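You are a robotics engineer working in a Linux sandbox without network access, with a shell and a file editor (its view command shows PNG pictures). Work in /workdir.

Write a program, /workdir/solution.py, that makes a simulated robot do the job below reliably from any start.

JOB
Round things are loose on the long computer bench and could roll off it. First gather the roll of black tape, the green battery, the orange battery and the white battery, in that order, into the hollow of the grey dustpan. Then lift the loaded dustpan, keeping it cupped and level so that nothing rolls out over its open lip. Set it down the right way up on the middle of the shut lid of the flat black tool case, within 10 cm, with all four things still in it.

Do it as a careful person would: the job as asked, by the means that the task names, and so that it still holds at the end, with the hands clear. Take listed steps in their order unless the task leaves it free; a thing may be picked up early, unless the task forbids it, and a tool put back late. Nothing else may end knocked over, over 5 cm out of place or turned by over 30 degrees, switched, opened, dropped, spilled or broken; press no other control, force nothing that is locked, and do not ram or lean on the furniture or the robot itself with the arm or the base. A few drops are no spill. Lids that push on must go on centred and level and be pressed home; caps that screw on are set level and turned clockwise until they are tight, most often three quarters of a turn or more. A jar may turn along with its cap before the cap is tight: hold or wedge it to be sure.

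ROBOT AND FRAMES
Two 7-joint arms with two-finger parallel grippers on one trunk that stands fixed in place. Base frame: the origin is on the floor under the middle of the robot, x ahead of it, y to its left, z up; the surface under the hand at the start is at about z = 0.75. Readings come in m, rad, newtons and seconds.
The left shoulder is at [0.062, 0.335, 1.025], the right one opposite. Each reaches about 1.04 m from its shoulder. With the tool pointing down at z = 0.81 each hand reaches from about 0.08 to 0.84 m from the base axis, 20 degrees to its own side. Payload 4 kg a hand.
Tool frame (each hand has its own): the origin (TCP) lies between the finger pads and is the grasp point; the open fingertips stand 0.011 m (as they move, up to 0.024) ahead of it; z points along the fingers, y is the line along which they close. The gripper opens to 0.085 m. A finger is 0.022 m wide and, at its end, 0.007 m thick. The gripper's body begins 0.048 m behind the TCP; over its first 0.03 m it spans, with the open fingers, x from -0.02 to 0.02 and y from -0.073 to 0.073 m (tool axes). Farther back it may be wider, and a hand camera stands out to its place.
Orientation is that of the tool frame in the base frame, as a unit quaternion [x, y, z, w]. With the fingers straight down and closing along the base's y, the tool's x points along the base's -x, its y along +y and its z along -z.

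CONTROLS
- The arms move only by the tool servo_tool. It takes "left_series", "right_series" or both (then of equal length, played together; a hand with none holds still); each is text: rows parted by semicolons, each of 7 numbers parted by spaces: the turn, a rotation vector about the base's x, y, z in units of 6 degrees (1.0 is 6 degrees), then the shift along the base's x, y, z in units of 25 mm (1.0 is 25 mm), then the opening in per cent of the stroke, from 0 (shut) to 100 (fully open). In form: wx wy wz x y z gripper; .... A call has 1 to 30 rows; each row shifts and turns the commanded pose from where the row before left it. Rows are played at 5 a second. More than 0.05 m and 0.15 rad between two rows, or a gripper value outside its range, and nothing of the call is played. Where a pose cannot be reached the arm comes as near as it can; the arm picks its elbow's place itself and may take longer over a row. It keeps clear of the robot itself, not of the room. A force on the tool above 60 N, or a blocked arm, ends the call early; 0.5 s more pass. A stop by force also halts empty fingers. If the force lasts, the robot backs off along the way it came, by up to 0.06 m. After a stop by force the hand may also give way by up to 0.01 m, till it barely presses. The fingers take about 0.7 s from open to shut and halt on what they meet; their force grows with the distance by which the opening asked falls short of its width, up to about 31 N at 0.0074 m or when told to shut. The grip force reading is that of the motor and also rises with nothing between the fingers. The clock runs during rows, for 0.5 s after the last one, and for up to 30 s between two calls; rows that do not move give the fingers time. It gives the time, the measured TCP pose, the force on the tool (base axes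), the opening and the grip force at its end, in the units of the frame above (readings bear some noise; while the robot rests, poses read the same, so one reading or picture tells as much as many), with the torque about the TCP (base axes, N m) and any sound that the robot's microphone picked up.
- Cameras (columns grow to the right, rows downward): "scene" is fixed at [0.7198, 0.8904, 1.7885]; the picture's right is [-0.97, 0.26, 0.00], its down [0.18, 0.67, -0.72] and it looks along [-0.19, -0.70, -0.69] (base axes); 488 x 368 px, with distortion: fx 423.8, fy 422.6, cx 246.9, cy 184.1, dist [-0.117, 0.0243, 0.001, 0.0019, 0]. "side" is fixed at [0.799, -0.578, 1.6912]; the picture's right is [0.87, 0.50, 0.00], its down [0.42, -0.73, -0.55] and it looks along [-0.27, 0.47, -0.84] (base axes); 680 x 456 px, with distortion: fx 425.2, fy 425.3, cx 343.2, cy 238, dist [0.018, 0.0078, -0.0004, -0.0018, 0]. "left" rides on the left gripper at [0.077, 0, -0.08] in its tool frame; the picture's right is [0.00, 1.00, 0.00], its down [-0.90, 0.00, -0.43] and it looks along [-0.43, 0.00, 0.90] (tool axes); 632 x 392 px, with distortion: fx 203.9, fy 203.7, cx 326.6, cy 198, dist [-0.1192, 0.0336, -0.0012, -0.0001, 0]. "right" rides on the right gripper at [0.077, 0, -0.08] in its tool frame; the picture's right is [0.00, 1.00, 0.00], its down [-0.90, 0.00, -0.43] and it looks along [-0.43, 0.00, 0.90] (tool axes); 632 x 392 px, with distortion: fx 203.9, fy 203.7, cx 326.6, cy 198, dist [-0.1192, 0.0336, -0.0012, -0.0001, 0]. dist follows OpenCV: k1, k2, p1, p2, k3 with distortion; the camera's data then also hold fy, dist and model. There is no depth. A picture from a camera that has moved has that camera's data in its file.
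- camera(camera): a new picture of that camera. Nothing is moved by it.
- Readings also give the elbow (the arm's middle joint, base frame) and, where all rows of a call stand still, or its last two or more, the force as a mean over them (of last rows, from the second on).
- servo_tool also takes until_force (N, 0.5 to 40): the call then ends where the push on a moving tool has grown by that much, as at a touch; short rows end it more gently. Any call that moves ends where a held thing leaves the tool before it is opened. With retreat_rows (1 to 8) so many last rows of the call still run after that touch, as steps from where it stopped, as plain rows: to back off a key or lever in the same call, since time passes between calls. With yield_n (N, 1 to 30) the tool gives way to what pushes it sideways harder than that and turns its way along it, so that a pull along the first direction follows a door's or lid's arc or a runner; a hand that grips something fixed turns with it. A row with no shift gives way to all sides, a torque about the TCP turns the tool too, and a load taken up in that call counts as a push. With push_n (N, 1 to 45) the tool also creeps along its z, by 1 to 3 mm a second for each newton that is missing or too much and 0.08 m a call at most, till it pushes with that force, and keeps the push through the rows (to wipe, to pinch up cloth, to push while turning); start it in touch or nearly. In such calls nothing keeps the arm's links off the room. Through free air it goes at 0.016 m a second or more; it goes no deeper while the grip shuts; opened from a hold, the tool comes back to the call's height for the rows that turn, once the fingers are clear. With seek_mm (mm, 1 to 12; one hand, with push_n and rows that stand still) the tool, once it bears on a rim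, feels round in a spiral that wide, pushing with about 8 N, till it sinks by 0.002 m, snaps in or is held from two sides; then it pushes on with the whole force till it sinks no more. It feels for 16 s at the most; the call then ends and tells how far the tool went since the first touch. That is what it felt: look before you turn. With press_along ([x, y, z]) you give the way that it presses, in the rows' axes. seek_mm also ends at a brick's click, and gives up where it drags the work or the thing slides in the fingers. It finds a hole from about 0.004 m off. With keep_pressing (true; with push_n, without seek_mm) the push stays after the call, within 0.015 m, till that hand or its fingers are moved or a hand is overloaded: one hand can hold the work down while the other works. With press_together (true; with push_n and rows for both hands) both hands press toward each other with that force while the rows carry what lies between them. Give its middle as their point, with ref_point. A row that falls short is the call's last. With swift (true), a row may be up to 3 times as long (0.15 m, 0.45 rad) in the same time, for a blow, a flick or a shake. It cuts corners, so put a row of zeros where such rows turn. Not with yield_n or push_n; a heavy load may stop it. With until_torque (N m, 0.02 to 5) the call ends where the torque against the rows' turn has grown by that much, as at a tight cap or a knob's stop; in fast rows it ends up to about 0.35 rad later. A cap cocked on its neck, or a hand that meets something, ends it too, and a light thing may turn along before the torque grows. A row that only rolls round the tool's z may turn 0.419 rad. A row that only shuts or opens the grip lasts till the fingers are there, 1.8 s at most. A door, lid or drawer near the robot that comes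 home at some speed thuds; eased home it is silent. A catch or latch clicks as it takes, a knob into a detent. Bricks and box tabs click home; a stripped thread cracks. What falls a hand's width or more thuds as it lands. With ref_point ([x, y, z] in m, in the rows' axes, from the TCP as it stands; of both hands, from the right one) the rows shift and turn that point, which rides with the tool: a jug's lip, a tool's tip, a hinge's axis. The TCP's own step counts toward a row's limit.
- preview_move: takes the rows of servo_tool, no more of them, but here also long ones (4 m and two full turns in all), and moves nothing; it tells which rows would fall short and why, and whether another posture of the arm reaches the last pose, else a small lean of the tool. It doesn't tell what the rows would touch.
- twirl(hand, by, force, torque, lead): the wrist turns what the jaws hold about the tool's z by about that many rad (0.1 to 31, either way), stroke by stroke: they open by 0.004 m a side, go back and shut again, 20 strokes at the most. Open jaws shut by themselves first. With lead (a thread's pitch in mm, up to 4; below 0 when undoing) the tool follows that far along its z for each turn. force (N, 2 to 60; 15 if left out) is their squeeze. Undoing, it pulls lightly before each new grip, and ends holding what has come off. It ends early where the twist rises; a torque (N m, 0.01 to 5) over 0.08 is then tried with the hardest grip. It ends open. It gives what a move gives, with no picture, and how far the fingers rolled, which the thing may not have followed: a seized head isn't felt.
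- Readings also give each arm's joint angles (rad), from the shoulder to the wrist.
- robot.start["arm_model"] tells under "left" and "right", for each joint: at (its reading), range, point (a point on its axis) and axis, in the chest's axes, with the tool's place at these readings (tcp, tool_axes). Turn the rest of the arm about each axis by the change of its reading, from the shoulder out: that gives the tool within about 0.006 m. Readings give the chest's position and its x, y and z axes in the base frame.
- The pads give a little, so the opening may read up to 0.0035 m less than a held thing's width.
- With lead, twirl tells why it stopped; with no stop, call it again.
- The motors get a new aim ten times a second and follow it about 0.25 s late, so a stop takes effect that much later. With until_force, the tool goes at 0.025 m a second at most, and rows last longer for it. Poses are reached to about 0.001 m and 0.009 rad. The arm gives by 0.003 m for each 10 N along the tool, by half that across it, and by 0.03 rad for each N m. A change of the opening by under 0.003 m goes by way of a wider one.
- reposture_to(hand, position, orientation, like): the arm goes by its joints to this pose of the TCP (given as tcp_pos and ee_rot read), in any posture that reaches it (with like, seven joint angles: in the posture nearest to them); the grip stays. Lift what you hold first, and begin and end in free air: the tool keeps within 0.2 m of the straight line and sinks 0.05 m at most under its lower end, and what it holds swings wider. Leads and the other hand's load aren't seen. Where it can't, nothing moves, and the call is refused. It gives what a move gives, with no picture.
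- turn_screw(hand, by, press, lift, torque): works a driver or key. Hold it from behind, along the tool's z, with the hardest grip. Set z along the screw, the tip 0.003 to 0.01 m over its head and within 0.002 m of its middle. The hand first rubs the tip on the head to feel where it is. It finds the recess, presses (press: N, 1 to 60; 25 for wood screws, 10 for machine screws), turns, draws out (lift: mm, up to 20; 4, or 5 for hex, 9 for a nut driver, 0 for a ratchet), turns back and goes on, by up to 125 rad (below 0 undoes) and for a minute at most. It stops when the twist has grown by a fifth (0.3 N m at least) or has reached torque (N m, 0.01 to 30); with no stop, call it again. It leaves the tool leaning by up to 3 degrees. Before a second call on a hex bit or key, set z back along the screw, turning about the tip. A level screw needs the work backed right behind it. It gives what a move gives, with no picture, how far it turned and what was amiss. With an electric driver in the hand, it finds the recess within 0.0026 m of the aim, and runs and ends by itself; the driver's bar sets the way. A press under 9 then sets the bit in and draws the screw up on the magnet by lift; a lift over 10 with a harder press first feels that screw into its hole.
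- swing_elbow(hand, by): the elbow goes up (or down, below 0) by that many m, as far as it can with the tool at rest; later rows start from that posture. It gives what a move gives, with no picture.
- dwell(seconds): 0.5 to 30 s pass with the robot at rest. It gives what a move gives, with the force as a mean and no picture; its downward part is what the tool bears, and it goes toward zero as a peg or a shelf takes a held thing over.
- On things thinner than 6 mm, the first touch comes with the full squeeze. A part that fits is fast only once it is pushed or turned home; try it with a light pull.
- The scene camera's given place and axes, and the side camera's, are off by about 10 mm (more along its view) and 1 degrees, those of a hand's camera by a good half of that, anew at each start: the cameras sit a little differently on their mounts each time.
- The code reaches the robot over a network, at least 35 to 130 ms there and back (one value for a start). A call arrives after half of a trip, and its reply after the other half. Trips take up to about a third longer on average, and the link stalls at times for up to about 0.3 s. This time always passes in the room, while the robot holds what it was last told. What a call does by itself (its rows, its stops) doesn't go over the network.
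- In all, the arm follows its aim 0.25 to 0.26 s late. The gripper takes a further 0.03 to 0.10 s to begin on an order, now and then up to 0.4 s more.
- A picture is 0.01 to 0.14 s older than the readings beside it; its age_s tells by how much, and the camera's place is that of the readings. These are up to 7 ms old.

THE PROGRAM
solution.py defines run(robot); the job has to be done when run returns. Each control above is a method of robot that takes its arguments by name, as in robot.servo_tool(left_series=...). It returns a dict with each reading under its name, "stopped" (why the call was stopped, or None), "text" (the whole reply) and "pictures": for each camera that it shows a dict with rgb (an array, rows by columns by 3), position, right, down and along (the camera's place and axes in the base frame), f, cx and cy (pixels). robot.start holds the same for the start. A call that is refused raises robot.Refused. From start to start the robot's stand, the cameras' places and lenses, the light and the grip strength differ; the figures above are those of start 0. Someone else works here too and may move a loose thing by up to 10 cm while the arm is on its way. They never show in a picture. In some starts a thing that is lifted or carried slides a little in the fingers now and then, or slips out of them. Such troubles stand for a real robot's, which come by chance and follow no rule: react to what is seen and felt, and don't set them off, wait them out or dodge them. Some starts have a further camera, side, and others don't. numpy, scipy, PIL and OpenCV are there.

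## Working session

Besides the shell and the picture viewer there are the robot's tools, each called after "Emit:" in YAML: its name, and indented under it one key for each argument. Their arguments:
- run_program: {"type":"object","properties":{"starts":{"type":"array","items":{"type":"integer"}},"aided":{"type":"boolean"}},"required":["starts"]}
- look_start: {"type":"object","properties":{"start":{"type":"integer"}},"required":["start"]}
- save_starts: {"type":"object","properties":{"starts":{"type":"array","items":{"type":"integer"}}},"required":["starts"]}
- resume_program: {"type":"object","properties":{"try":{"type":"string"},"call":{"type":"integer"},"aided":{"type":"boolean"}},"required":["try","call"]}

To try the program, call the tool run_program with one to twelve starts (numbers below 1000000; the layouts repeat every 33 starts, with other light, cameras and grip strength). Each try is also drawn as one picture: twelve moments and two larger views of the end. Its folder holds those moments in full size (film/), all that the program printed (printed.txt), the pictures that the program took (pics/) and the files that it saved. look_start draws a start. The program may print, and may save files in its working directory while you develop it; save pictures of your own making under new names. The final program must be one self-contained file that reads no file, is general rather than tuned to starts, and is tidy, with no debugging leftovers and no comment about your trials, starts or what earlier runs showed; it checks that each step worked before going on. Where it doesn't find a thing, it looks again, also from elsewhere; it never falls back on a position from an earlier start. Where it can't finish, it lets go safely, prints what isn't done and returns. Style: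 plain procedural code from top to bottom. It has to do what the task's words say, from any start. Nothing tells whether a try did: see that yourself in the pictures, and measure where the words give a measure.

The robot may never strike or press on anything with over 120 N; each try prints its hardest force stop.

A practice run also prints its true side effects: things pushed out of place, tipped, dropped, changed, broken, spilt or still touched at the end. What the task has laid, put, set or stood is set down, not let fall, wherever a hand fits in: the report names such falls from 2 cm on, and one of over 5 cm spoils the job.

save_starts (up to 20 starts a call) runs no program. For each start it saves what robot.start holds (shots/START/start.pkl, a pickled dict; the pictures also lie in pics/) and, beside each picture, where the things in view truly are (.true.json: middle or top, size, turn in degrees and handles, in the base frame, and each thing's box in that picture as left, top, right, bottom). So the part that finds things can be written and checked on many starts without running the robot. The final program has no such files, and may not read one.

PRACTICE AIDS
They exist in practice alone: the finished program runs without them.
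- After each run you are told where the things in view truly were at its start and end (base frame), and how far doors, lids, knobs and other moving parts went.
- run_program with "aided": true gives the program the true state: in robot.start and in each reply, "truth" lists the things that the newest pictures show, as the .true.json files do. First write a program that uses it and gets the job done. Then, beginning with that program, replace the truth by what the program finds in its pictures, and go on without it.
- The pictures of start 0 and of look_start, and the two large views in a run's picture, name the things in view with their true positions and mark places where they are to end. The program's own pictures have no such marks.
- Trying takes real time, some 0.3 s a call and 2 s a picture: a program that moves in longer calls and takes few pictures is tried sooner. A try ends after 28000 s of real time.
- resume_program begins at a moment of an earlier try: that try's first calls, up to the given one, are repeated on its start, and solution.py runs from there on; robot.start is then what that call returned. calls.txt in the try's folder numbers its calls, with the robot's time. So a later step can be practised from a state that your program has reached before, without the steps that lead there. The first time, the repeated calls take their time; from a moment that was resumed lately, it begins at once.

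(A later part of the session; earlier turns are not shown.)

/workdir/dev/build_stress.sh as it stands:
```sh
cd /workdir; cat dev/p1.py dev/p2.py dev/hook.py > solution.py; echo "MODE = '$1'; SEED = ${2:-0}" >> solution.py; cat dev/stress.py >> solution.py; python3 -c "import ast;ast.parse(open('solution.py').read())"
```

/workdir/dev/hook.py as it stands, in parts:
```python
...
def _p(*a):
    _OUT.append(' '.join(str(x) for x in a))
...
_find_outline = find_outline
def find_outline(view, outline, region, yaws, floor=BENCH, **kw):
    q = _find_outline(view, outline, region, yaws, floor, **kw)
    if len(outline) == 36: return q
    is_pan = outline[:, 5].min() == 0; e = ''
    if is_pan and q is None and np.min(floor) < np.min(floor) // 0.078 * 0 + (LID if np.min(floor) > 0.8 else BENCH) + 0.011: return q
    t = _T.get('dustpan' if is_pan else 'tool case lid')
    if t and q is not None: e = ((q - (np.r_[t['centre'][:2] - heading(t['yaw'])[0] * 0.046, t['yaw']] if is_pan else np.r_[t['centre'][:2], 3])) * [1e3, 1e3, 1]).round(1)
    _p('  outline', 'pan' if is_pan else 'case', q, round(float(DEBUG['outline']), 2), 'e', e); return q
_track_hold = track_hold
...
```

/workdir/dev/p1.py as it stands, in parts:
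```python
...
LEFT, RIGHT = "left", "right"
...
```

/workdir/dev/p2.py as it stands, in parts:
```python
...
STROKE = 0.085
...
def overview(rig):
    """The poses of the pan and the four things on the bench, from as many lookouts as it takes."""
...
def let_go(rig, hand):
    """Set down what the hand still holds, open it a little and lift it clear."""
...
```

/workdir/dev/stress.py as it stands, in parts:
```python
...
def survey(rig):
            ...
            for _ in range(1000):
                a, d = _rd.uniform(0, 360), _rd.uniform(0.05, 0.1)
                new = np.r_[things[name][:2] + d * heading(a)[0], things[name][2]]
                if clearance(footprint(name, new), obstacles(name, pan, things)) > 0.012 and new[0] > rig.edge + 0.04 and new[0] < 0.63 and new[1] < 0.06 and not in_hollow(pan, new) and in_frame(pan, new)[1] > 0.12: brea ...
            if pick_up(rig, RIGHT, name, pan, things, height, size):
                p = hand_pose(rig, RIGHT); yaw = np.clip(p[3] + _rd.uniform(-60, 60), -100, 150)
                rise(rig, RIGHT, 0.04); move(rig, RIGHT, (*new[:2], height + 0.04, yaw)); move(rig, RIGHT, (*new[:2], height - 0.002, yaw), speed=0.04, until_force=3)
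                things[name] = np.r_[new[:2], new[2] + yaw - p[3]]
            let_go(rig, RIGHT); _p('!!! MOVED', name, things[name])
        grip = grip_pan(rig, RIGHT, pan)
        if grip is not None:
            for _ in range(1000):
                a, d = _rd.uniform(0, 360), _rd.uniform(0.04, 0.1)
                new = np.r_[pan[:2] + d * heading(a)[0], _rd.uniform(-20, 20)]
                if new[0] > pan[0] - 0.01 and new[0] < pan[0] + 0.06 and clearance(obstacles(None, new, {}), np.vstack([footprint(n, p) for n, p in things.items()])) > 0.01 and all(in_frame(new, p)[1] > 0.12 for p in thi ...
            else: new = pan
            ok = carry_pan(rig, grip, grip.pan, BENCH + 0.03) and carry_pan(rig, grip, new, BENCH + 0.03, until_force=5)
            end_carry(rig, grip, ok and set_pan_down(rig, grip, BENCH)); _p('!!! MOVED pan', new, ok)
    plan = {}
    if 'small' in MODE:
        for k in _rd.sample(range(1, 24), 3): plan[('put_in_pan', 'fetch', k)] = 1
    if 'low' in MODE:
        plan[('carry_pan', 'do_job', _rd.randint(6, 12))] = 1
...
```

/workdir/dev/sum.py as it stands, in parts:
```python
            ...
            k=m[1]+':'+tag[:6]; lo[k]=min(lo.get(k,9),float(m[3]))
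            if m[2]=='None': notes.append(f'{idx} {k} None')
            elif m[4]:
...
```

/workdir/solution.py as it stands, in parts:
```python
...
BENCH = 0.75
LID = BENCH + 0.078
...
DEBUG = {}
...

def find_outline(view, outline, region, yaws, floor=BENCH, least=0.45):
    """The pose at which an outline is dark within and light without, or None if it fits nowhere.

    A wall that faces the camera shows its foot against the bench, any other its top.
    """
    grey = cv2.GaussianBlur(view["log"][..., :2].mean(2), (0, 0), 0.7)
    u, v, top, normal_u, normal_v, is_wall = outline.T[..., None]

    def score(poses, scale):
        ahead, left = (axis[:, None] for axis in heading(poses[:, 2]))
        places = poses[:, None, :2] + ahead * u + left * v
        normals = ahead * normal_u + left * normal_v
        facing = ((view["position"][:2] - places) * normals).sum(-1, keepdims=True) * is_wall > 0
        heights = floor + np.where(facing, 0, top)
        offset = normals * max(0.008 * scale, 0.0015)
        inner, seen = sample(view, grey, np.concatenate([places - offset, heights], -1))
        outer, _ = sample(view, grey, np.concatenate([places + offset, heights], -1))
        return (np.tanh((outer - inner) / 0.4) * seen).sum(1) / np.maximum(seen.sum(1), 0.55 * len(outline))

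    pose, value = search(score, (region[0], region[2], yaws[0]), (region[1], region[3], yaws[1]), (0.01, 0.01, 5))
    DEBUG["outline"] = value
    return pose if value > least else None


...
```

Emit:
run_program:
  starts: [34,35,36,37,38,39]
  aided: true

```text
start 34: the program crashed; ended at 64 s after 34 calls; force stops 0; side effects: none; picture: runs/011_start34/film.png
truly, at the start (base frame, m): insulating tape middle [0.43, 0.1, 0.759], turned -90.0 degrees; dustpan top [0.48, -0.291, 0.755], turned 0.0 degrees; green cell middle [0.406, -0.065, 0.757], turned -10.0 degrees; orange cell middle [0.521, 0.046, 0.757], turned -20.0 degrees; white cell middle [0.533, -0.062, 0.757], turned 30.0 degrees; dustpan middle [0.442, -0.291, 0.782], turned 0.0 degrees; tool case lid middle [0.792, 0.415, 0.811], turned to -0.0 degrees (shut 0.0, open 100.0); monitor middle [0.781, -0.302, 0.942], turned -95.0 degrees; cable plug middle [0.457, 0.208, 0.754], turned -55.0 degrees; thin data cable middle [0.531, 0.278, 0.752]; black meter probe middle [0.695, -0.154, 0.757], turned 145.0 degrees; red meter probe middle [0.679, 0.144, 0.757], turned 125.0 degrees; strap buckle middle [0.642, 0.288, 0.757], turned -66.0 degrees; red test lead middle [0.678, -0.027, 0.757]; monitor cord middle [0.86, -0.26, 0.864]
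truly, at the end (base frame, m): insulating tape middle [0.43, 0.1, 0.759], turned -90.0 degrees; dustpan top [0.48, -0.291, 0.755], turned 0.0 degrees; green cell middle [0.406, -0.065, 0.757], turned -10.0 degrees; orange cell middle [0.521, 0.046, 0.757], turned -20.0 degrees; white cell middle [0.533, -0.062, 0.757], turned 30.0 degrees; dustpan middle [0.442, -0.291, 0.782], turned 0.0 degrees; tool case lid middle [0.792, 0.415, 0.811], turned to -0.0 degrees (shut 0.0, open 100.0); monitor middle [0.781, -0.302, 0.942], turned -95.0 degrees; mouse middle [0.482, 0.501, 0.768], turned -78.0 degrees; black meter probe middle [0.695, -0.154, 0.757], turned 145.0 degrees; red test lead middle [0.678, -0.027, 0.757]; thin data cable middle [0.531, 0.278, 0.752]; mouse cord middle [0.623, 0.539, 0.753]; cable plug middle [0.457, 0.208, 0.754], turned -55.0 degrees; strap buckle middle [0.642, 0.288, 0.757], turned -66.0 degrees; far yellow multimeter dial dial middle [0.805, -0.092, 0.793], turned to 0.0 degrees (shut 0.0, open 120.0)
truly, parts that move: tool case lid turns from 0 (shut) to 100 (open) degrees: -0 at the start, -0 to -0 on the way, -0 at the end; near yellow multimeter dial dial turns from 0 (shut) to 120 (open) degrees: 0 at the start, 0 to 0 on the way, 0 at the end; monitor power button slides from 0 (shut) to 3 (open) mm: -0 at the start, -0 to -0 on the way, -0 at the end; far yellow multimeter dial dial turns from 0 (shut) to 120 (open) degrees: 0 at the start, 0 to 0 on the way, 0 at the end
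Traceback (most recent call last):
  File "solution.py", line 898, in run
    try: _run(robot)
         ~~~~^^^^^^^
  File "solution.py", line 835, in run
    do_job(rig)
    ~~~~~~^^^^^
  File "solution.py", line 817, in do_job
    survey(rig)
    ~~~~~~^^^^^
  File "solution.py", line 928, in survey
    pan, things = overview(rig)
                  ~~~~~~~~^^^^^
  File "solution.py", line 461, in overview
    pan = find_pan(view, region, (-45, 45), least=0.55)
  File "solution.py", line 299, in find_pan
    pan = find_outline(view, outline, region, yaws, floors, least)
TypeError: find_outline() takes from 4 to 5 positional arguments but 6 were given

start 35: the program crashed; ended at 66 s after 34 calls; force stops 0; side effects: none; picture: runs/011_start35/film.png
truly, at the start (base frame, m): insulating tape middle [0.43, 0.05, 0.759], turned -90.0 degrees; dustpan top [0.48, -0.341, 0.755], turned 0.0 degrees; green cell middle [0.406, -0.115, 0.757], turned -10.0 degrees; orange cell middle [0.521, -0.004, 0.757], turned -20.0 degrees; white cell middle [0.533, -0.112, 0.757], turned 30.0 degrees; dustpan middle [0.442, -0.341, 0.782], turned 0.0 degrees; tool case lid middle [0.792, 0.365, 0.811], turned to -0.0 degrees (shut 0.0, open 100.0); monitor middle [0.781, -0.352, 0.942], turned -95.0 degrees; cable plug middle [0.457, 0.158, 0.754], turned -55.0 degrees; thin data cable middle [0.531, 0.228, 0.752]; strap buckle middle [0.642, 0.238, 0.757], turned -66.0 degrees; red meter probe middle [0.679, 0.094, 0.757], turned 125.0 degrees; black meter probe middle [0.695, -0.204, 0.757], turned 145.0 degrees
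truly, at the end (base frame, m): insulating tape middle [0.43, 0.05, 0.759], turned -90.0 degrees; dustpan top [0.48, -0.341, 0.755], turned 0.0 degrees; green cell middle [0.406, -0.115, 0.757], turned -10.0 degrees; orange cell middle [0.521, -0.004, 0.757], turned -20.0 degrees; white cell middle [0.533, -0.112, 0.757], turned 30.0 degrees; dustpan middle [0.442, -0.341, 0.782], turned 0.0 degrees; tool case lid middle [0.792, 0.365, 0.811], turned to -0.0 degrees (shut 0.0, open 100.0); monitor middle [0.781, -0.352, 0.942], turned -95.0 degrees; mouse middle [0.482, 0.451, 0.768], turned -78.0 degrees; black meter probe middle [0.695, -0.204, 0.757], turned 145.0 degrees; red test lead middle [0.678, -0.077, 0.757]; mouse cord middle [0.623, 0.489, 0.753]; thin data cable middle [0.531, 0.228, 0.752]; far yellow multimeter dial dial middle [0.805, -0.142, 0.793], turned to 0.0 degrees (shut 0.0, open 120.0); far yellow multimeter middle [0.813, -0.141, 0.769], turned -84.0 degrees; black test lead middle [0.812, -0.22, 0.762]
truly, parts that move: tool case lid turns from 0 (shut) to 100 (open) degrees: -0 at the start, -0 to -0 on the way, -0 at the end; near yellow multimeter dial dial turns from 0 (shut) to 120 (open) degrees: 0 at the start, 0 to 0 on the way, 0 at the end; monitor power button slides from 0 (shut) to 3 (open) mm: -0 at the start, -0 to -0 on the way, -0 at the end; far yellow multimeter dial dial turns from 0 (shut) to 120 (open) degrees: 0 at the start, 0 to 0 on the way, 0 at the end
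Traceback (most recent call last):
  File "solution.py", line 898, in run
    try: _run(robot)
         ~~~~^^^^^^^
  File "solution.py", line 835, in run
    do_job(rig)
    ~~~~~~^^^^^
  File "solution.py", line 817, in do_job
    survey(rig)
    ~~~~~~^^^^^
  File "solution.py", line 928, in survey
    pan, things = overview(rig)
                  ~~~~~~~~^^^^^
  File "solution.py", line 461, in overview
    pan = find_pan(view, region, (-45, 45), least=0.55)
  File "solution.py", line 299, in find_pan
    pan = find_outline(view, outline, region, yaws, floors, least)
TypeError: find_outline() takes from 4 to 5 positional arguments but 6 were given

start 36: the program crashed; ended at 66 s after 34 calls; force stops 0; side effects: none; picture: runs/011_start36/film.png
truly, at the start (base frame, m): insulating tape middle [0.43, 0.0, 0.759], turned -90.0 degrees; dustpan top [0.48, -0.391, 0.755], turned 0.0 degrees; green cell middle [0.406, -0.165, 0.757], turned -10.0 degrees; orange cell middle [0.521, -0.054, 0.757], turned -20.0 degrees; white cell middle [0.533, -0.162, 0.757], turned 30.0 degrees; dustpan middle [0.442, -0.391, 0.782], turned 0.0 degrees; tool case lid middle [0.792, 0.315, 0.811], turned to -0.0 degrees (shut 0.0, open 100.0); monitor middle [0.781, -0.402, 0.942], turned -95.0 degrees; cable plug middle [0.457, 0.108, 0.754], turned -55.0 degrees; thin data cable middle [0.531, 0.178, 0.752]; strap buckle middle [0.642, 0.188, 0.757], turned -66.0 degrees; black meter probe middle [0.695, -0.254, 0.757], turned 145.0 degrees; red meter probe middle [0.679, 0.044, 0.757], turned 125.0 degrees; red test lead middle [0.678, -0.127, 0.757]; mouse middle [0.482, 0.401, 0.768], turned -78.0 degrees
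truly, at the end (base frame, m): insulating tape middle [0.43, 0.0, 0.759], turned -90.0 degrees; dustpan top [0.48, -0.391, 0.755], turned 0.0 degrees; green cell middle [0.406, -0.165, 0.757], turned -10.0 degrees; orange cell middle [0.521, -0.054, 0.757], turned -20.0 degrees; white cell middle [0.533, -0.162, 0.757], turned 30.0 degrees; dustpan middle [0.442, -0.391, 0.782], turned 0.0 degrees; tool case lid middle [0.792, 0.315, 0.811], turned to -0.0 degrees (shut 0.0, open 100.0); mouse middle [0.482, 0.401, 0.768], turned -78.0 degrees; red test lead middle [0.678, -0.127, 0.757]; monitor middle [0.781, -0.402, 0.942], turned -95.0 degrees; black meter probe middle [0.695, -0.254, 0.757], turned 145.0 degrees; mouse cord middle [0.623, 0.439, 0.753]; far yellow multimeter dial dial middle [0.805, -0.192, 0.793], turned to 0.0 degrees (shut 0.0, open 120.0); cable plug middle [0.457, 0.108, 0.754], turned -55.0 degrees; near yellow multimeter dial dial middle [0.792, -0.073, 0.793], turned to 0.0 degrees (shut 0.0, open 120.0); red meter probe middle [0.679, 0.044, 0.757], turned 125.0 degrees
truly, parts that move: tool case lid turns from 0 (shut) to 100 (open) degrees: -0 at the start, -0 to -0 on the way, -0 at the end; near yellow multimeter dial dial turns from 0 (shut) to 120 (open) degrees: 0 at the start, 0 to 0 on the way, 0 at the end; far yellow multimeter dial dial turns from 0 (shut) to 120 (open) degrees: 0 at the start, 0 to 0 on the way, 0 at the end
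Traceback (most recent call last):
  File "solution.py", line 898, in run
    try: _run(robot)
         ~~~~^^^^^^^
  File "solution.py", line 835, in run
    do_job(rig)
    ~~~~~~^^^^^
  File "solution.py", line 817, in do_job
    survey(rig)
    ~~~~~~^^^^^
  File "solution.py", line 928, in survey
    pan, things = overview(rig)
                  ~~~~~~~~^^^^^
  File "solution.py", line 461, in overview
    pan = find_pan(view, region, (-45, 45), least=0.55)
  File "solution.py", line 299, in find_pan
    pan = find_outline(view, outline, region, yaws, floors, least)
TypeError: find_outline() takes from 4 to 5 positional arguments but 6 were given

start 37: the program crashed; ended at 65 s after 34 calls; force stops 0; side effects: none; picture: runs/011_start37/film.png
truly, at the start (base frame, m): insulating tape middle [0.43, 0.1, 0.759], turned -90.0 degrees; dustpan top [0.48, -0.291, 0.755], turned 0.0 degrees; green cell middle [0.406, -0.065, 0.757], turned -10.0 degrees; orange cell middle [0.521, 0.046, 0.757], turned -20.0 degrees; white cell middle [0.533, -0.062, 0.757], turned 30.0 degrees; dustpan middle [0.442, -0.291, 0.782], turned 0.0 degrees; tool case lid middle [0.792, 0.415, 0.811], turned to -0.0 degrees (shut 0.0, open 100.0); cable plug middle [0.457, 0.208, 0.754], turned -55.0 degrees; thin data cable middle [0.531, 0.278, 0.752]; monitor middle [0.781, -0.302, 0.942], turned -95.0 degrees; strap buckle middle [0.642, 0.288, 0.757], turned -66.0 degrees; red meter probe middle [0.679, 0.144, 0.757], turned 125.0 degrees; black meter probe middle [0.695, -0.154, 0.757], turned 145.0 degrees; blue card reader middle [0.78, 0.278, 0.77], turned -87.0 degrees; mouse middle [0.482, 0.501, 0.768], turned -78.0 degrees; power bank middle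 [0.786, 0.193, 0.762], turned -85.0 degrees
truly, at the end (base frame, m): insulating tape middle [0.43, 0.1, 0.759], turned -90.0 degrees; dustpan top [0.48, -0.291, 0.755], turned 0.0 degrees; green cell middle [0.406, -0.065, 0.757], turned -10.0 degrees; orange cell middle [0.521, 0.046, 0.757], turned -20.0 degrees; white cell middle [0.533, -0.062, 0.757], turned 30.0 degrees; dustpan middle [0.442, -0.291, 0.782], turned 0.0 degrees; tool case lid middle [0.792, 0.415, 0.811], turned to -0.0 degrees (shut 0.0, open 100.0); monitor middle [0.781, -0.302, 0.942], turned -95.0 degrees; mouse middle [0.482, 0.501, 0.768], turned -78.0 degrees; black meter probe middle [0.695, -0.154, 0.757], turned 145.0 degrees; red test lead middle [0.678, -0.027, 0.757]; thin data cable middle [0.531, 0.278, 0.752]; mouse cord middle [0.623, 0.539, 0.753]; cable plug middle [0.457, 0.208, 0.754], turned -55.0 degrees; strap buckle middle [0.642, 0.288, 0.757], turned -66.0 degrees; far yellow multimeter dial dial middle [0.805, -0.092, 0.793], turned to 0.0 degrees (shut 0.0, open 120.0)
truly, parts that move: tool case lid turns from 0 (shut) to 100 (open) degrees: -0 at the start, -0 to -0 on the way, -0 at the end; monitor power button slides from 0 (shut) to 3 (open) mm: -0 at the start, -0 to -0 on the way, -0 at the end; near yellow multimeter dial dial turns from 0 (shut) to 120 (open) degrees: 0 at the start, 0 to 0 on the way, 0 at the end; far yellow multimeter dial dial turns from 0 (shut) to 120 (open) degrees: 0 at the start, 0 to 0 on the way, 0 at the end
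Traceback (most recent call last):
  File "solution.py", line 898, in run
    try: _run(robot)
         ~~~~^^^^^^^
  File "solution.py", line 835, in run
    do_job(rig)
    ~~~~~~^^^^^
  File "solution.py", line 817, in do_job
    survey(rig)
    ~~~~~~^^^^^
  File "solution.py", line 928, in survey
    pan, things = overview(rig)
                  ~~~~~~~~^^^^^
  File "solution.py", line 461, in overview
    pan = find_pan(view, region, (-45, 45), least=0.55)
  File "solution.py", line 299, in find_pan
    pan = find_outline(view, outline, region, yaws, floors, least)
TypeError: find_outline() takes from 4 to 5 positional arguments but 6 were given

start 38: the program crashed; ended at 64 s after 34 calls; force stops 0; side effects: none; picture: runs/011_start38/film.png
truly, at the start (base frame, m): insulating tape middle [0.43, 0.05, 0.759], turned -90.0 degrees; dustpan top [0.48, -0.34, 0.755], turned 0.0 degrees; green cell middle [0.406, -0.115, 0.757], turned -10.0 degrees; orange cell middle [0.521, -0.004, 0.757], turned -20.0 degrees; white cell middle [0.533, -0.112, 0.757], turned 30.0 degrees; dustpan middle [0.442, -0.341, 0.782], turned 0.0 degrees; tool case lid middle [0.792, 0.365, 0.811], turned to -0.0 degrees (shut 0.0, open 100.0); cable plug middle [0.456, 0.158, 0.754], turned -55.0 degrees; thin data cable middle [0.531, 0.228, 0.752]; strap buckle middle [0.642, 0.238, 0.757], turned -66.0 degrees; red meter probe middle [0.679, 0.094, 0.757], turned 125.0 degrees; monitor middle [0.781, -0.352, 0.942], turned -95.0 degrees; mouse middle [0.482, 0.451, 0.768], turned -78.0 degrees; red test lead middle [0.678, -0.077, 0.757]; black meter probe middle [0.695, -0.204, 0.757], turned 145.0 degrees
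truly, at the end (base frame, m): insulating tape middle [0.43, 0.05, 0.759], turned -90.0 degrees; dustpan top [0.48, -0.34, 0.755], turned 0.0 degrees; green cell middle [0.406, -0.115, 0.757], turned -10.0 degrees; orange cell middle [0.521, -0.004, 0.757], turned -20.0 degrees; white cell middle [0.533, -0.112, 0.757], turned 30.0 degrees; dustpan middle [0.442, -0.341, 0.782], turned 0.0 degrees; tool case lid middle [0.792, 0.365, 0.811], turned to -0.0 degrees (shut 0.0, open 100.0); monitor middle [0.781, -0.352, 0.942], turned -95.0 degrees; mouse middle [0.482, 0.451, 0.768], turned -78.0 degrees; black meter probe middle [0.695, -0.204, 0.757], turned 145.0 degrees; red test lead middle [0.678, -0.077, 0.757]; mouse cord middle [0.623, 0.489, 0.753]; thin data cable middle [0.531, 0.228, 0.752]; far yellow multimeter dial dial middle [0.805, -0.142, 0.793], turned to 0.0 degrees (shut 0.0, open 120.0); far yellow multimeter middle [0.813, -0.141, 0.769], turned -84.0 degrees; black test lead middle [0.812, -0.22, 0.762]
truly, parts that move: tool case lid turns from 0 (shut) to 100 (open) degrees: -0 at the start, -0 to -0 on the way, -0 at the end; near yellow multimeter dial dial turns from 0 (shut) to 120 (open) degrees: 0 at the start, 0 to 0 on the way, 0 at the end; monitor power button slides from 0 (shut) to 3 (open) mm: -0 at the start, -0 to -0 on the way, -0 at the end; far yellow multimeter dial dial turns from 0 (shut) to 120 (open) degrees: 0 at the start, 0 to 0 on the way, 0 at the end
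Traceback (most recent call last):
  File "solution.py", line 898, in run
    try: _run(robot)
         ~~~~^^^^^^^
  File "solution.py", line 835, in run
    do_job(rig)
    ~~~~~~^^^^^
  File "solution.py", line 817, in do_job
    survey(rig)
    ~~~~~~^^^^^
  File "solution.py", line 928, in survey
    pan, things = overview(rig)
                  ~~~~~~~~^^^^^
  File "solution.py", line 461, in overview
    pan = find_pan(view, region, (-45, 45), least=0.55)
  File "solution.py", line 299, in find_pan
    pan = find_outline(view, outline, region, yaws, floors, least)
TypeError: find_outline() takes from 4 to 5 positional arguments but 6 were given

start 39: the program crashed; ended at 65 s after 34 calls; force stops 0; side effects: none; picture: runs/011_start39/film.png
truly, at the start (base frame, m): insulating tape middle [0.43, 0.0, 0.759], turned -90.0 degrees; dustpan top [0.48, -0.391, 0.755], turned 0.0 degrees; green cell middle [0.406, -0.165, 0.757], turned -10.0 degrees; orange cell middle [0.521, -0.054, 0.757], turned -20.0 degrees; white cell middle [0.533, -0.162, 0.757], turned 30.0 degrees; dustpan middle [0.442, -0.391, 0.782], turned 0.0 degrees; tool case lid middle [0.792, 0.315, 0.811], turned to -0.0 degrees (shut 0.0, open 100.0); monitor middle [0.781, -0.402, 0.942], turned -95.0 degrees; cable plug middle [0.457, 0.108, 0.754], turned -55.0 degrees; thin data cable middle [0.531, 0.178, 0.752]; red meter probe middle [0.679, 0.044, 0.757], turned 125.0 degrees; strap buckle middle [0.642, 0.188, 0.757], turned -66.0 degrees; black meter probe middle [0.695, -0.254, 0.757], turned 145.0 degrees; red test lead middle [0.678, -0.127, 0.757]; near yellow multimeter dial dial middle [0.792, -0.073, 0.793], turned to 0.0 degrees (shut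 0.0, open 120.0); power bank middle [0.786, 0.093, 0.762], turned -85.0 degrees
truly, at the end (base frame, m): insulating tape middle [0.43, 0.0, 0.759], turned -90.0 degrees; dustpan top [0.48, -0.391, 0.755], turned 0.0 degrees; green cell middle [0.406, -0.165, 0.757], turned -10.0 degrees; orange cell middle [0.521, -0.054, 0.757], turned -20.0 degrees; white cell middle [0.533, -0.162, 0.757], turned 30.0 degrees; dustpan middle [0.442, -0.391, 0.782], turned 0.0 degrees; tool case lid middle [0.792, 0.315, 0.811], turned to -0.0 degrees (shut 0.0, open 100.0); mouse middle [0.482, 0.401, 0.768], turned -78.0 degrees; red test lead middle [0.678, -0.127, 0.757]; monitor middle [0.781, -0.402, 0.942], turned -95.0 degrees; black meter probe middle [0.695, -0.254, 0.757], turned 145.0 degrees; mouse cord middle [0.623, 0.439, 0.753]; far yellow multimeter dial dial middle [0.805, -0.192, 0.793], turned to 0.0 degrees (shut 0.0, open 120.0); cable plug middle [0.457, 0.108, 0.754], turned -55.0 degrees; red meter probe middle [0.679, 0.044, 0.757], turned 125.0 degrees; near yellow multimeter dial dial middle [0.792, -0.073, 0.793], turned to 0.0 degrees (shut 0.0, open 120.0)
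truly, parts that move: tool case lid turns from 0 (shut) to 100 (open) degrees: -0 at the start, -0 to -0 on the way, -0 at the end; near yellow multimeter dial dial turns from 0 (shut) to 120 (open) degrees: 0 at the start, 0 to 0 on the way, 0 at the end; far yellow multimeter dial dial turns from 0 (shut) to 120 (open) degrees: 0 at the start, 0 to 0 on the way, 0 at the end; monitor power button slides from 0 (shut) to 3 (open) mm: -0 at the start, -0 to -0 on the way, -0 at the end
Traceback (most recent call last):
  File "solution.py", line 898, in run
    try: _run(robot)
         ~~~~^^^^^^^
  File "solution.py", line 835, in run
    do_job(rig)
    ~~~~~~^^^^^
  File "solution.py", line 817, in do_job
    survey(rig)
    ~~~~~~^^^^^
  File "solution.py", line 928, in survey
    pan, things = overview(rig)
                  ~~~~~~~~^^^^^
  File "solution.py", line 461, in overview
    pan = find_pan(view, region, (-45, 45), least=0.55)
  File "solution.py", line 299, in find_pan
    pan = find_outline(view, outline, region, yaws, floors, least)
TypeError: find_outline() takes from 4 to 5 positional arguments but 6 were given
```

```bash
cd /workdir && python3 - <<'EOF'
h=open('dev/hook.py').read()
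h=h.replace("def find_outline(view, outline, region, yaws, floor=BENCH, **kw):\n    q = _find_outline(view, outline, region, yaws, floor, **kw)","def find_outline(view, outline, region, yaws, floor=BENCH, least=0.45):\n    q = _find_outline(view, outline, region, yaws, floor, least)")
h=h.replace("np.min(floor) < np.min(floor) // 0.078 * 0 + (LID","np.min(floor) < (LID")
h=h.replace("round(float(DEBUG['outline']), 2), 'e', e); return q","round(float(DEBUG['outline']), 2), 'e', e, 'PROPPED' if q is not None and np.max(floor) - (LID if np.min(floor) > 0.8 else BENCH) > 0.005 else ''); return q")
open('dev/hook.py','w').write(h)
s=open('dev/sum.py').read()
s=s.replace("            if m[2]=='None'","            if 'PROPPED' in l: notes.append(f'{idx} {k} propped {m[3]}')\n            if m[2]=='None'")
open('dev/sum.py','w').write(s)
EOF
sh dev/build_stress.sh "scramble low" 1; grep -n -A8 "^def find_outline" solution.py | tail -9 | cut -c1-200; rm -rf runs/011_*
```

```text
881:def find_outline(view, outline, region, yaws, floor=BENCH, least=0.45):
882-    q = _find_outline(view, outline, region, yaws, floor, least)
883-    if len(outline) == 36: return q
884-    is_pan = outline[:, 5].min() == 0; e = ''
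885-    if is_pan and q is None and np.min(floor) < (LID if np.min(floor) > 0.8 else BENCH) + 0.011: return q
886-    t = _T.get('dustpan' if is_pan else 'tool case lid')
887-    if t and q is not None: e = ((q - (np.r_[t['centre'][:2] - heading(t['yaw'])[0] * 0.046, t['yaw']] if is_pan else np.r_[t['centre'][:2], 3])) * [1e3, 1e3, 1]).round(1)
888-    _p('  outline', 'pan' if is_pan else 'case', q, round(float(DEBUG['outline']), 2), 'e', e, 'PROPPED' if q is not None and np.max(floor) - (LID if np.min(floor) > 0.8 else BENCH) > 0.005 else '
889-_track_hold = track_hold
```

Emit:
run_program:
  starts: [34,36]
  aided: true

```text
start 34: the program ran to its end; ended at 243 s after 113 calls; force stops 0; side effects: none; picture: runs/012_start34/film.png
truly, at the start (base frame, m): insulating tape middle [0.43, 0.1, 0.759], turned -90.0 degrees; dustpan top [0.48, -0.291, 0.755], turned 0.0 degrees; green cell middle [0.406, -0.065, 0.757], turned -10.0 degrees; orange cell middle [0.521, 0.046, 0.757], turned -20.0 degrees; white cell middle [0.533, -0.062, 0.757], turned 30.0 degrees; dustpan middle [0.442, -0.291, 0.782], turned 0.0 degrees; tool case lid middle [0.792, 0.415, 0.811], turned to -0.0 degrees (shut 0.0, open 100.0); monitor middle [0.781, -0.302, 0.942], turned -95.0 degrees; cable plug middle [0.457, 0.208, 0.754], turned -55.0 degrees; thin data cable middle [0.531, 0.278, 0.752]; black meter probe middle [0.695, -0.154, 0.757], turned 145.0 degrees; red meter probe middle [0.679, 0.144, 0.757], turned 125.0 degrees; strap buckle middle [0.642, 0.288, 0.757], turned -66.0 degrees; red test lead middle [0.678, -0.027, 0.757]; monitor cord middle [0.86, -0.26, 0.864]
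truly, at the end (base frame, m): insulating tape middle [0.485, -0.251, 0.763], turned -70.0 degrees; dustpan top [0.504, -0.23, 0.755], turned 12.0 degrees; green cell middle [0.488, -0.249, 0.779], turned 39.0 degrees; orange cell middle [0.521, 0.046, 0.757], turned -20.0 degrees; white cell middle [0.478, -0.045, 0.757], turned -29.0 degrees; dustpan middle [0.467, -0.237, 0.782], turned 12.0 degrees; tool case lid middle [0.792, 0.415, 0.811], turned to -0.0 degrees (shut 0.0, open 100.0); cable plug middle [0.457, 0.208, 0.754], turned -55.0 degrees; thin data cable middle [0.531, 0.278, 0.752]; strap buckle middle [0.642, 0.288, 0.757], turned -66.0 degrees; mouse middle [0.482, 0.501, 0.768], turned -78.0 degrees; red meter probe middle [0.679, 0.144, 0.757], turned 125.0 degrees; blue card reader middle [0.78, 0.278, 0.77], turned -87.0 degrees; power bank middle [0.786, 0.193, 0.762], turned -85.0 degrees; spare mains lead middle [0.583, -0.897, 0.754]; mouse cord middle [0.623, 0.539, 0.753]
truly, parts that move: tool case lid turns from 0 (shut) to 100 (open) degrees: -0 at the start, -0 to -0 on the way, -0 at the end; near yellow multimeter dial dial turns from 0 (shut) to 120 (open) degrees: 0 at the start, 0 to 0 on the way, 0 at the end; monitor power button slides from 0 (shut) to 3 (open) mm: -0 at the start, -0 to -0 on the way, -0 at the end; far yellow multimeter dial dial turns from 0 (shut) to 120 (open) degrees: 0 at the start, 0 to 0 on the way, 0 at the end
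Stopped: no arm reaches both the black tape and the dustpan.
Not done: the black tape is not known to be in the dustpan.
Not done: the orange battery is not known to be in the dustpan.
Not done: the white battery is not known to be in the dustpan.
Not done: the dustpan is not on the middle of the tool case.

start 36: the program ran to its end; ended at 505 s after 259 calls; force stops 0; side effects: none; picture: runs/012_start36/film.png
truly, at the start (base frame, m): insulating tape middle [0.43, 0.0, 0.759], turned -90.0 degrees; dustpan top [0.48, -0.391, 0.755], turned 0.0 degrees; green cell middle [0.406, -0.165, 0.757], turned -10.0 degrees; orange cell middle [0.521, -0.054, 0.757], turned -20.0 degrees; white cell middle [0.533, -0.162, 0.757], turned 30.0 degrees; dustpan middle [0.442, -0.391, 0.782], turned 0.0 degrees; tool case lid middle [0.792, 0.315, 0.811], turned to -0.0 degrees (shut 0.0, open 100.0); monitor middle [0.781, -0.402, 0.942], turned -95.0 degrees; cable plug middle [0.457, 0.108, 0.754], turned -55.0 degrees; thin data cable middle [0.531, 0.178, 0.752]; strap buckle middle [0.642, 0.188, 0.757], turned -66.0 degrees; black meter probe middle [0.695, -0.254, 0.757], turned 145.0 degrees; red meter probe middle [0.679, 0.044, 0.757], turned 125.0 degrees; red test lead middle [0.678, -0.127, 0.757]; mouse middle [0.482, 0.401, 0.768], turned -78.0 degrees
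truly, at the end (base frame, m): insulating tape middle [0.768, 0.295, 0.841], turned -125.0 degrees; dustpan top [0.793, 0.309, 0.833], turned 0.0 degrees; green cell middle [0.766, 0.258, 0.839], turned 90.0 degrees; orange cell middle [0.768, 0.417, 0.839], turned 89.0 degrees; white cell middle [0.766, 0.401, 0.839], turned -90.0 degrees; dustpan middle [0.755, 0.309, 0.86], turned 0.0 degrees; tool case lid middle [0.792, 0.315, 0.811], turned to -0.0 degrees (shut 0.0, open 100.0); black tool case middle [0.779, 0.314, 0.771], turned -87.0 degrees; strap buckle middle [0.642, 0.188, 0.757], turned -66.0 degrees; blue card reader middle [0.78, 0.178, 0.77], turned -87.0 degrees; mouse cord middle [0.623, 0.439, 0.753]; thin data cable middle [0.531, 0.178, 0.752]; mouse middle [0.482, 0.401, 0.768], turned -78.0 degrees; power bank middle [0.786, 0.093, 0.762], turned -85.0 degrees; red meter probe middle [0.687, 0.047, 0.757], turned 118.0 degrees; rear black meter probe middle [0.883, 0.106, 0.757], turned 89.0 degrees
truly, parts that move: tool case lid turns from 0 (shut) to 100 (open) degrees: -0 at the start, -0 to -0 on the way, -0 at the end; near yellow multimeter dial dial turns from 0 (shut) to 120 (open) degrees: 0 at the start, 0 to 0 on the way, 0 at the end; far yellow multimeter dial dial turns from 0 (shut) to 120 (open) degrees: 0 at the start, 0 to 0 on the way, 0 at the end; monitor power button slides from 0 (shut) to 3 (open) mm: -0 at the start, -0 to -0 on the way, -0 at the end; big laptop lid turns from 0 (shut) to 135 (open) degrees: 113 at the start, 113 to 113 on the way, 113 at the end
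Done: the dustpan stands on the tool case with all four things in it.
```

```bash
cd /workdir && python3 dev/sum.py runs/012_* | cut -c1-260; sed -n '/MOVED pan/,$p' runs/012_start34/log.txt | cut -c1-230
```

```text
012_start34 {'overvi': 7, 'pick_u': 4, 'grip_p': 3, 'track_': 4, 'put_in': 1} real 346
   min pan:overvi=0.83 black=0.68 green=0.61 orang=0.73 white=0.71 pan:grip_p=0.17 track=0.77 pan:put_in=0.87
   holds [('19', [-0.2, -0.3, 0.2])]
   ! !!! MOVED black tape [0.429 0.099 4.35 ]
   ! 101 r survey [ 0.413 0.017 0.774 114.901 0. 0. ] False e [-0. -1. 21.3 0.1 0.1 0.1] F [0.1, -0.2, 1.8] M [0.02, -0.04, -0.02] w 0.0137 STOP stopped in row 5 (right hand): the force on the tool changed by as much as was asked; the 
   ! 102 r let_go [ 0.413 0.016 0.774 115.005 0.097 0.062] False e [ 0. 0.3 21.3 0. 0. 0. ] F [0.7, -0.3, 0.4] M [-0.03, 0.04, 0.0] w 0.0137 STOP stopped in row 2 (right hand): the force on the tool changed by as much as was asked; the
   ! !!! MOVED green battery [  0.413   0.017 294.668]
   ! 119 r survey [ 0.479 -0.046 0.774 61.065 0. 0. ] False e [-0.9 0.2 3.5 0.1 0.1 -0.1] F [0.3, 0.3, 0.6] M [-0.05, 0.0, 0.02] w 0.0137 STOP stopped in row 8 (right hand): the force on the tool changed by as much as was asked; the co
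   ! !!! MOVED white battery [  0.479  -0.046 241.164]
   ! 18 pan:grip_p None
   ! !!! MOVED pan [ 0.419 -0.247 11.718] True
   ! !!! PLAN {('carry_pan', 'do_job', 6): 1}
   ! 23 green e-10.  10.
   ! 24 green e-11.  -0.
   ! 26 black missed 0.37
   ! 26 green e-4. -7.
   ! 27 black missed 0.03
   ! 27 green e-7. 11.
   ! 27 orang missed 0.08
   ! 28 black missed 0.18
   ! 28 green e -1. -23.
   ! 29 black missed 0.48
   ! 29 green e-1. -9.
   ! 29 orang missed 0.03
   ! 30 black e143. 550.
   ! 30 green missed 0.01
   ! 30 white e-2. -4.
012_start36 {'overvi': 8, 'pick_u': 6, 'grip_p': 12, 'track_': 25, 'put_in': 4, 'find_c': 2, 'inspec': 4, 'case_s': 1} real 750
   min pan:overvi=0.66 black=0.88 green=0.71 orang=0.73 white=0.75 pan:grip_p=0.58 track=0.16 pan:put_in=0.74 case:find_c=0.51 pan:inspec=0.3 case:case_s=0.4
   holds [('18', [-0.1, 0.2, 0.3]), ('52', [-13.5, -5.3, 11.8]), ('61', [0.0, -0.0, -0.2]), ('63', [-1.2, -0.4, 4.9])]
   ! 91 r survey [ 0.441 0.05 0.771 -33.808 0. 0. ] False e [-0.6 0.1 2.9 -0. 0. -0.1] F [-0.5, 0.0, 0.9] M [0.05, 0.03, 0.04] w 0.0563 STOP stopped in row 8 (right hand): the force on the tool changed by as much as was asked; the comm
   ! !!! MOVED black tape [  0.441   0.05  -33.323]
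   ! 112 r survey [ 0.439 -0.071 0.774 24.054 0. 0. ] False e [ 0. 1.4 2.5 -0.5 0.1 0.1] F [0.2, 0.2, 0.2] M [0.0, 0.01, -0.02] w 0.0133 STOP stopped in row 8 (right hand): the force on the tool changed by as much as was asked; the com
   ! !!! MOVED orange battery [  0.439  -0.071 204.032]
   ! 130 r carry_pan [ 0.391 -0.357 0.819 -7.515 8.301 0. ] False e [ -1.3 -10.8 -0.7 2.7 0.4 0.4] F [2.0, -1.9, -2.1] M [0.05, 0.28, 0.16] w 0.0216 STOP stopped in row 3 (right hand): the force on the tool changed by as much as was as
   ! 132 r let_go [ 0.39 -0.368 0.774 -4.858 8.712 0.37 ] False e [ 0.1 0.6 29.1 -0.5 -0.5 0. ] F [3.0, -1.9, 0.0] M [0.03, 0.41, 0.08] w 0.0216 STOP stopped in row 5 (right hand): the force on the tool changed by as much as was asked;
   ! !!! MOVED pan [  0.418  -0.327 -15.33 ] False
   ! !!! PLAN {('carry_pan', 'do_job', 10): 1}
   ! !!! DROP ('carry_pan', 'do_job', 10) row 1 of 4 [ 0.427 -0.081  0.826  0.051 23.429 -0.245]
   ! 404 l let_go [ 0.426 -0.039 0.774 -0.465 23.901 -0.019] False e [-0.4 0.1 50.2 0. 0. -0.1] F [-1.0, 0.2, 1.1] M [-0.1, -0.01, -0.19] w 0.0237 STOP stopped in row 3 (left hand): the force on the tool changed by as much as was asked
   ! 53 pan:inspec None
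   ! 54 pan:inspec None
   ! 55 pan:inspec None
   ! 56 white e-4.  4.
!!! MOVED pan [ 0.419 -0.247 11.718] True
!!! PLAN {('carry_pan', 'do_job', 6): 1}
152 r overview [ 0.47 -0.2   1.04  0.    8.    0.  ] True e [-0.3  0.6 -0.5  0.1 -0.5 -0.2] F [-0.1, -0.1, -0.4] M [0.01, -0.01, 0.0] w 0.0501  
PIC 23 right overview<do_job<run<run<<module> pan [0.467, -0.237, 0.782] 12.0 tilt 0 [0.75, 0.814]
  outline pan [ 0.422 -0.248 11.7  ] 0.83 e [ 0.1 -1.2 -0.3] 
  things black 0.99 [0.408 0.008 2.9  ] e[-1. -1.] | green 0.79 [  0.401   0.029 294.   ] e[-10.  10.] | orang 0.80 [  0.521   0.047 246.   ] e[0. 1.] | white 0.77 [  0.478  -0.045 240.   ] e[-0.  0.] |
162 r pick_up [  0.408   0.008   0.86  -15.      0.      0.   ] True e [ 1.2 -0.8  0.8 -0.1  0.4  0.2] F [0.8, -0.2, 0.0] M [-0.03, 0.02, -0.01] w 0.0848  
PIC 24 right pick_up<fetch<do_job<run<run<<modu pan [0.467, -0.237, 0.782] 12.0 tilt 0 [0.75, 0.814]
  things black 0.97 [0.408 0.008 3.3  ] e[-1. -1.] | green 0.80 [  0.4     0.019 294.   ] e[-11.  -0.] | orang 0.08 | white 0.85 [  0.476  -0.047 240.   ] e[-2. -2.] |
165 r pick_up [0.408 0.008 0.823 0.    0.    0.   ] True e [-0.5 -0.5  0.4  0.1 -0.1 -0.2] F [0.7, 0.1, 0.4] M [-0.03, 0.02, 0.01] w 0.0848  
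168 r pick_up [0.408 0.008 0.773 0.    0.    0.   ] True e [-0.3  0.   0.5  0.   0.3  0. ] F [0.5, 0.4, -0.3] M [0.03, 0.03, 0.02] w 0.0848  
  fingers 0 0.0552 30.8 [0.3, -0.4, -1.1] 
172 r put_in_pan [0.407 0.008 0.822 0.    0.    0.   ] True e [-0.3 -0.1  0.4 -0.  -0.1 -0.2] F [0.7, -0.3, -0.7] M [-0.02, 0.01, 0.01] w 0.0552  
174 r put_in_pan [ 0.535 -0.051  0.822  0.     0.     0.   ] True e [ 1.6  0.3 -1.2  0.   0.2  0. ] F [-0.1, -0.7, 0.4] M [0.01, 0.0, 0.01] w 0.0552  
175 r put_in_pan [ 0.535 -0.051  0.822 11.7    0.     0.   ] True e [-0.1 -0.1  0.3 -0.3 -0.5  0. ] F [-0.5, 0.3, -1.2] M [0.02, -0.02, -0.04] w 0.0552  
178 r put_in_pan [ 0.562 -0.234  0.822 11.7    0.     0.   ] True e [-0.2  0.2 -0.9  0.3  0.1 -0.1] F [-0.3, -0.7, 0.0] M [-0.01, 0.02, 0.0] w 0.0552  
180 r put_in_pan [ 0.484 -0.25   0.822 11.7    0.     0.   ] True e [-0.2 -0.5  0.7 -0.3  0.   0.5] F [0.6, -0.2, -0.4] M [0.01, 0.04, 0.03] w 0.0552  
PIC 25 right put_in_pan<fetch<do_job<run<run<<m pan [0.467, -0.237, 0.782] 12.0 tilt 0 [0.75, 0.814]
  outline pan [ 0.421 -0.249 12.   ] 0.87 e [-1.1 -2.4  0. ] 
181 r put_in_pan [ 0.483 -0.251  0.822 12.     0.     0.   ] True e [ 0.1  0.3  0.2 -0.1  0.1 -0.1] F [0.3, 0.2, -1.0] M [-0.01, -0.01, 0.0] w 0.0552  
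184 r put_in_pan [ 0.483 -0.251  0.77  12.     0.     0.   ] False e [ 1.  -0.2  7.3 -0.1  0.2 -0.1] F [-0.1, -0.9, 0.9] M [0.0, -0.03, -0.06] w 0.0552 STOP stopped in row 10 (right hand): the force on the tool changed by as much 
  fingers 0.066 0.0663 0.1 [-0.7, 0.1, -1.8] 
186 r let_go [ 0.483 -0.251  0.857 12.402  0.102 -0.126] True e [-0.9  0.9 -0.8  0.   0.1 -0. ] F [-0.3, 0.4, -1.1] M [0.01, 0.02, 0.0] w 0.0663  
188 r overview [ 0.47 -0.2   1.04  0.    8.    0.  ] True e [ 0.9 -0.1  1.3 -0.1  0.   0. ] F [-0.1, -0.7, -0.8] M [0.03, 0.05, -0.01] w 0.0663  
PIC 26 right overview<do_job<run<run<<module> pan [0.467, -0.237, 0.782] 12.0 tilt 0 [0.75, 0.814]
  outline pan [ 0.422 -0.248 11.85 ] 0.83 e [ 0.1 -1.2 -0.2] 
  things black 0.37 | green 0.70 [  0.484  -0.256 306.   ] e[-4. -7.] | orang 0.78 [  0.52    0.047 252.   ] e[-1.  1.] | white 0.74 [  0.478  -0.045 240.   ] e[-0.  0.] |
200 r overview [ 0.47 -0.42  1.    0.    8.    0.  ] True e [-1.  -1.4 -1.1 -0.1 -0.1  0.1] F [-0.1, 0.3, -0.2] M [0.01, 0.0, 0.0] w 0.0663  
PIC 27 right overview<do_job<run<run<<module> pan [0.467, -0.237, 0.782] 12.0 tilt 0 [0.75, 0.814]
  things black 0.03 | green 0.79 [  0.481  -0.238 312.   ] e[-7. 11.] | orang 0.08 | white 0.73 [  0.476  -0.044 246.   ] e[-2.  1.] |
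213 r overview [0.47 0.   1.   0.   8.   0.  ] True e [ 0.9  0.8 -0.3 -0.  -0.1  0. ] F [0.0, -0.7, -0.1] M [-0.04, 0.02, 0.02] w 0.0663  
PIC 28 right overview<do_job<run<run<<module> pan [0.467, -0.237, 0.782] 12.0 tilt 0 [0.75, 0.814]
  things black 0.18 | green 0.61 [  0.487  -0.272 306.   ] e[ -1. -23.] | orang 0.78 [  0.52    0.046 252.   ] e[-1.  0.] | white 0.80 [  0.478  -0.045 240.   ] e[-0. -0.] |
227 r overview [ 0.5  -0.25  1.   90.    8.    0.  ] True e [-0.5  0.4  0.6 -0.1 -0.2  0. ] F [-0.4, 0.2, 0.5] M [-0.03, 0.02, 0.01] w 0.0663  
PIC 29 right overview<do_job<run<run<<module> pan [0.467, -0.237, 0.782] 12.0 tilt 0 [0.75, 0.814]
  things black 0.48 | green 0.70 [  0.487  -0.258 306.   ] e[-1. -9.] | orang 0.03 | white 0.87 [  0.478  -0.045 240.   ] e[-0. -0.] |
241 r overview [ 0.42 -0.66  1.08  0.    0.    0.  ] True e [-0.1 -1.  -1.1  0.3  0.3  0.1] F [-0.8, 0.1, 0.5] M [0.0, 0.02, -0.01] w 0.0663  
243 l overview [0.47 0.25 1.04 0.   8.   0.  ] True e [ 0.6 -0.8  0.8 -0.   0.   0.2] F [0.2, 0.0, -0.3] M [0.02, -0.02, 0.01] w 0.0849  
PIC 30 left overview<do_job<run<run<<module> pan [0.467, -0.237, 0.782] 12.0 tilt 0 [0.75, 0.814]
  things black 0.68 [ 0.628  0.299 -6.55 ] e[143. 550.] | green 0.01 | orang 0.73 [  0.52    0.044 252.   ] e[-1. -2.] | white 0.71 [  0.476  -0.049 240.   ] e[-2. -4.] |
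real 346
```

```bash
cd /workdir && python3 - <<'EOF'
s=open('dev/stress.py').read()
s=s.replace("let_go(rig, RIGHT); _p('!!! MOVED', name, things[name])","let_go(rig, RIGHT); _p('!!! MOVED', name, things[name])\n            if rig.openings[RIGHT] == STROKE or rig.openings[RIGHT] < 0.02: pan, things = overview(rig)")
s=s.replace("if new[0] > pan[0] - 0.01 and","if new[0] > pan[0] + 0.005 and")
open('dev/stress.py','w').write(s)
EOF
sh dev/build_stress.sh "scramble low" 2
```

```text
(no output)
```

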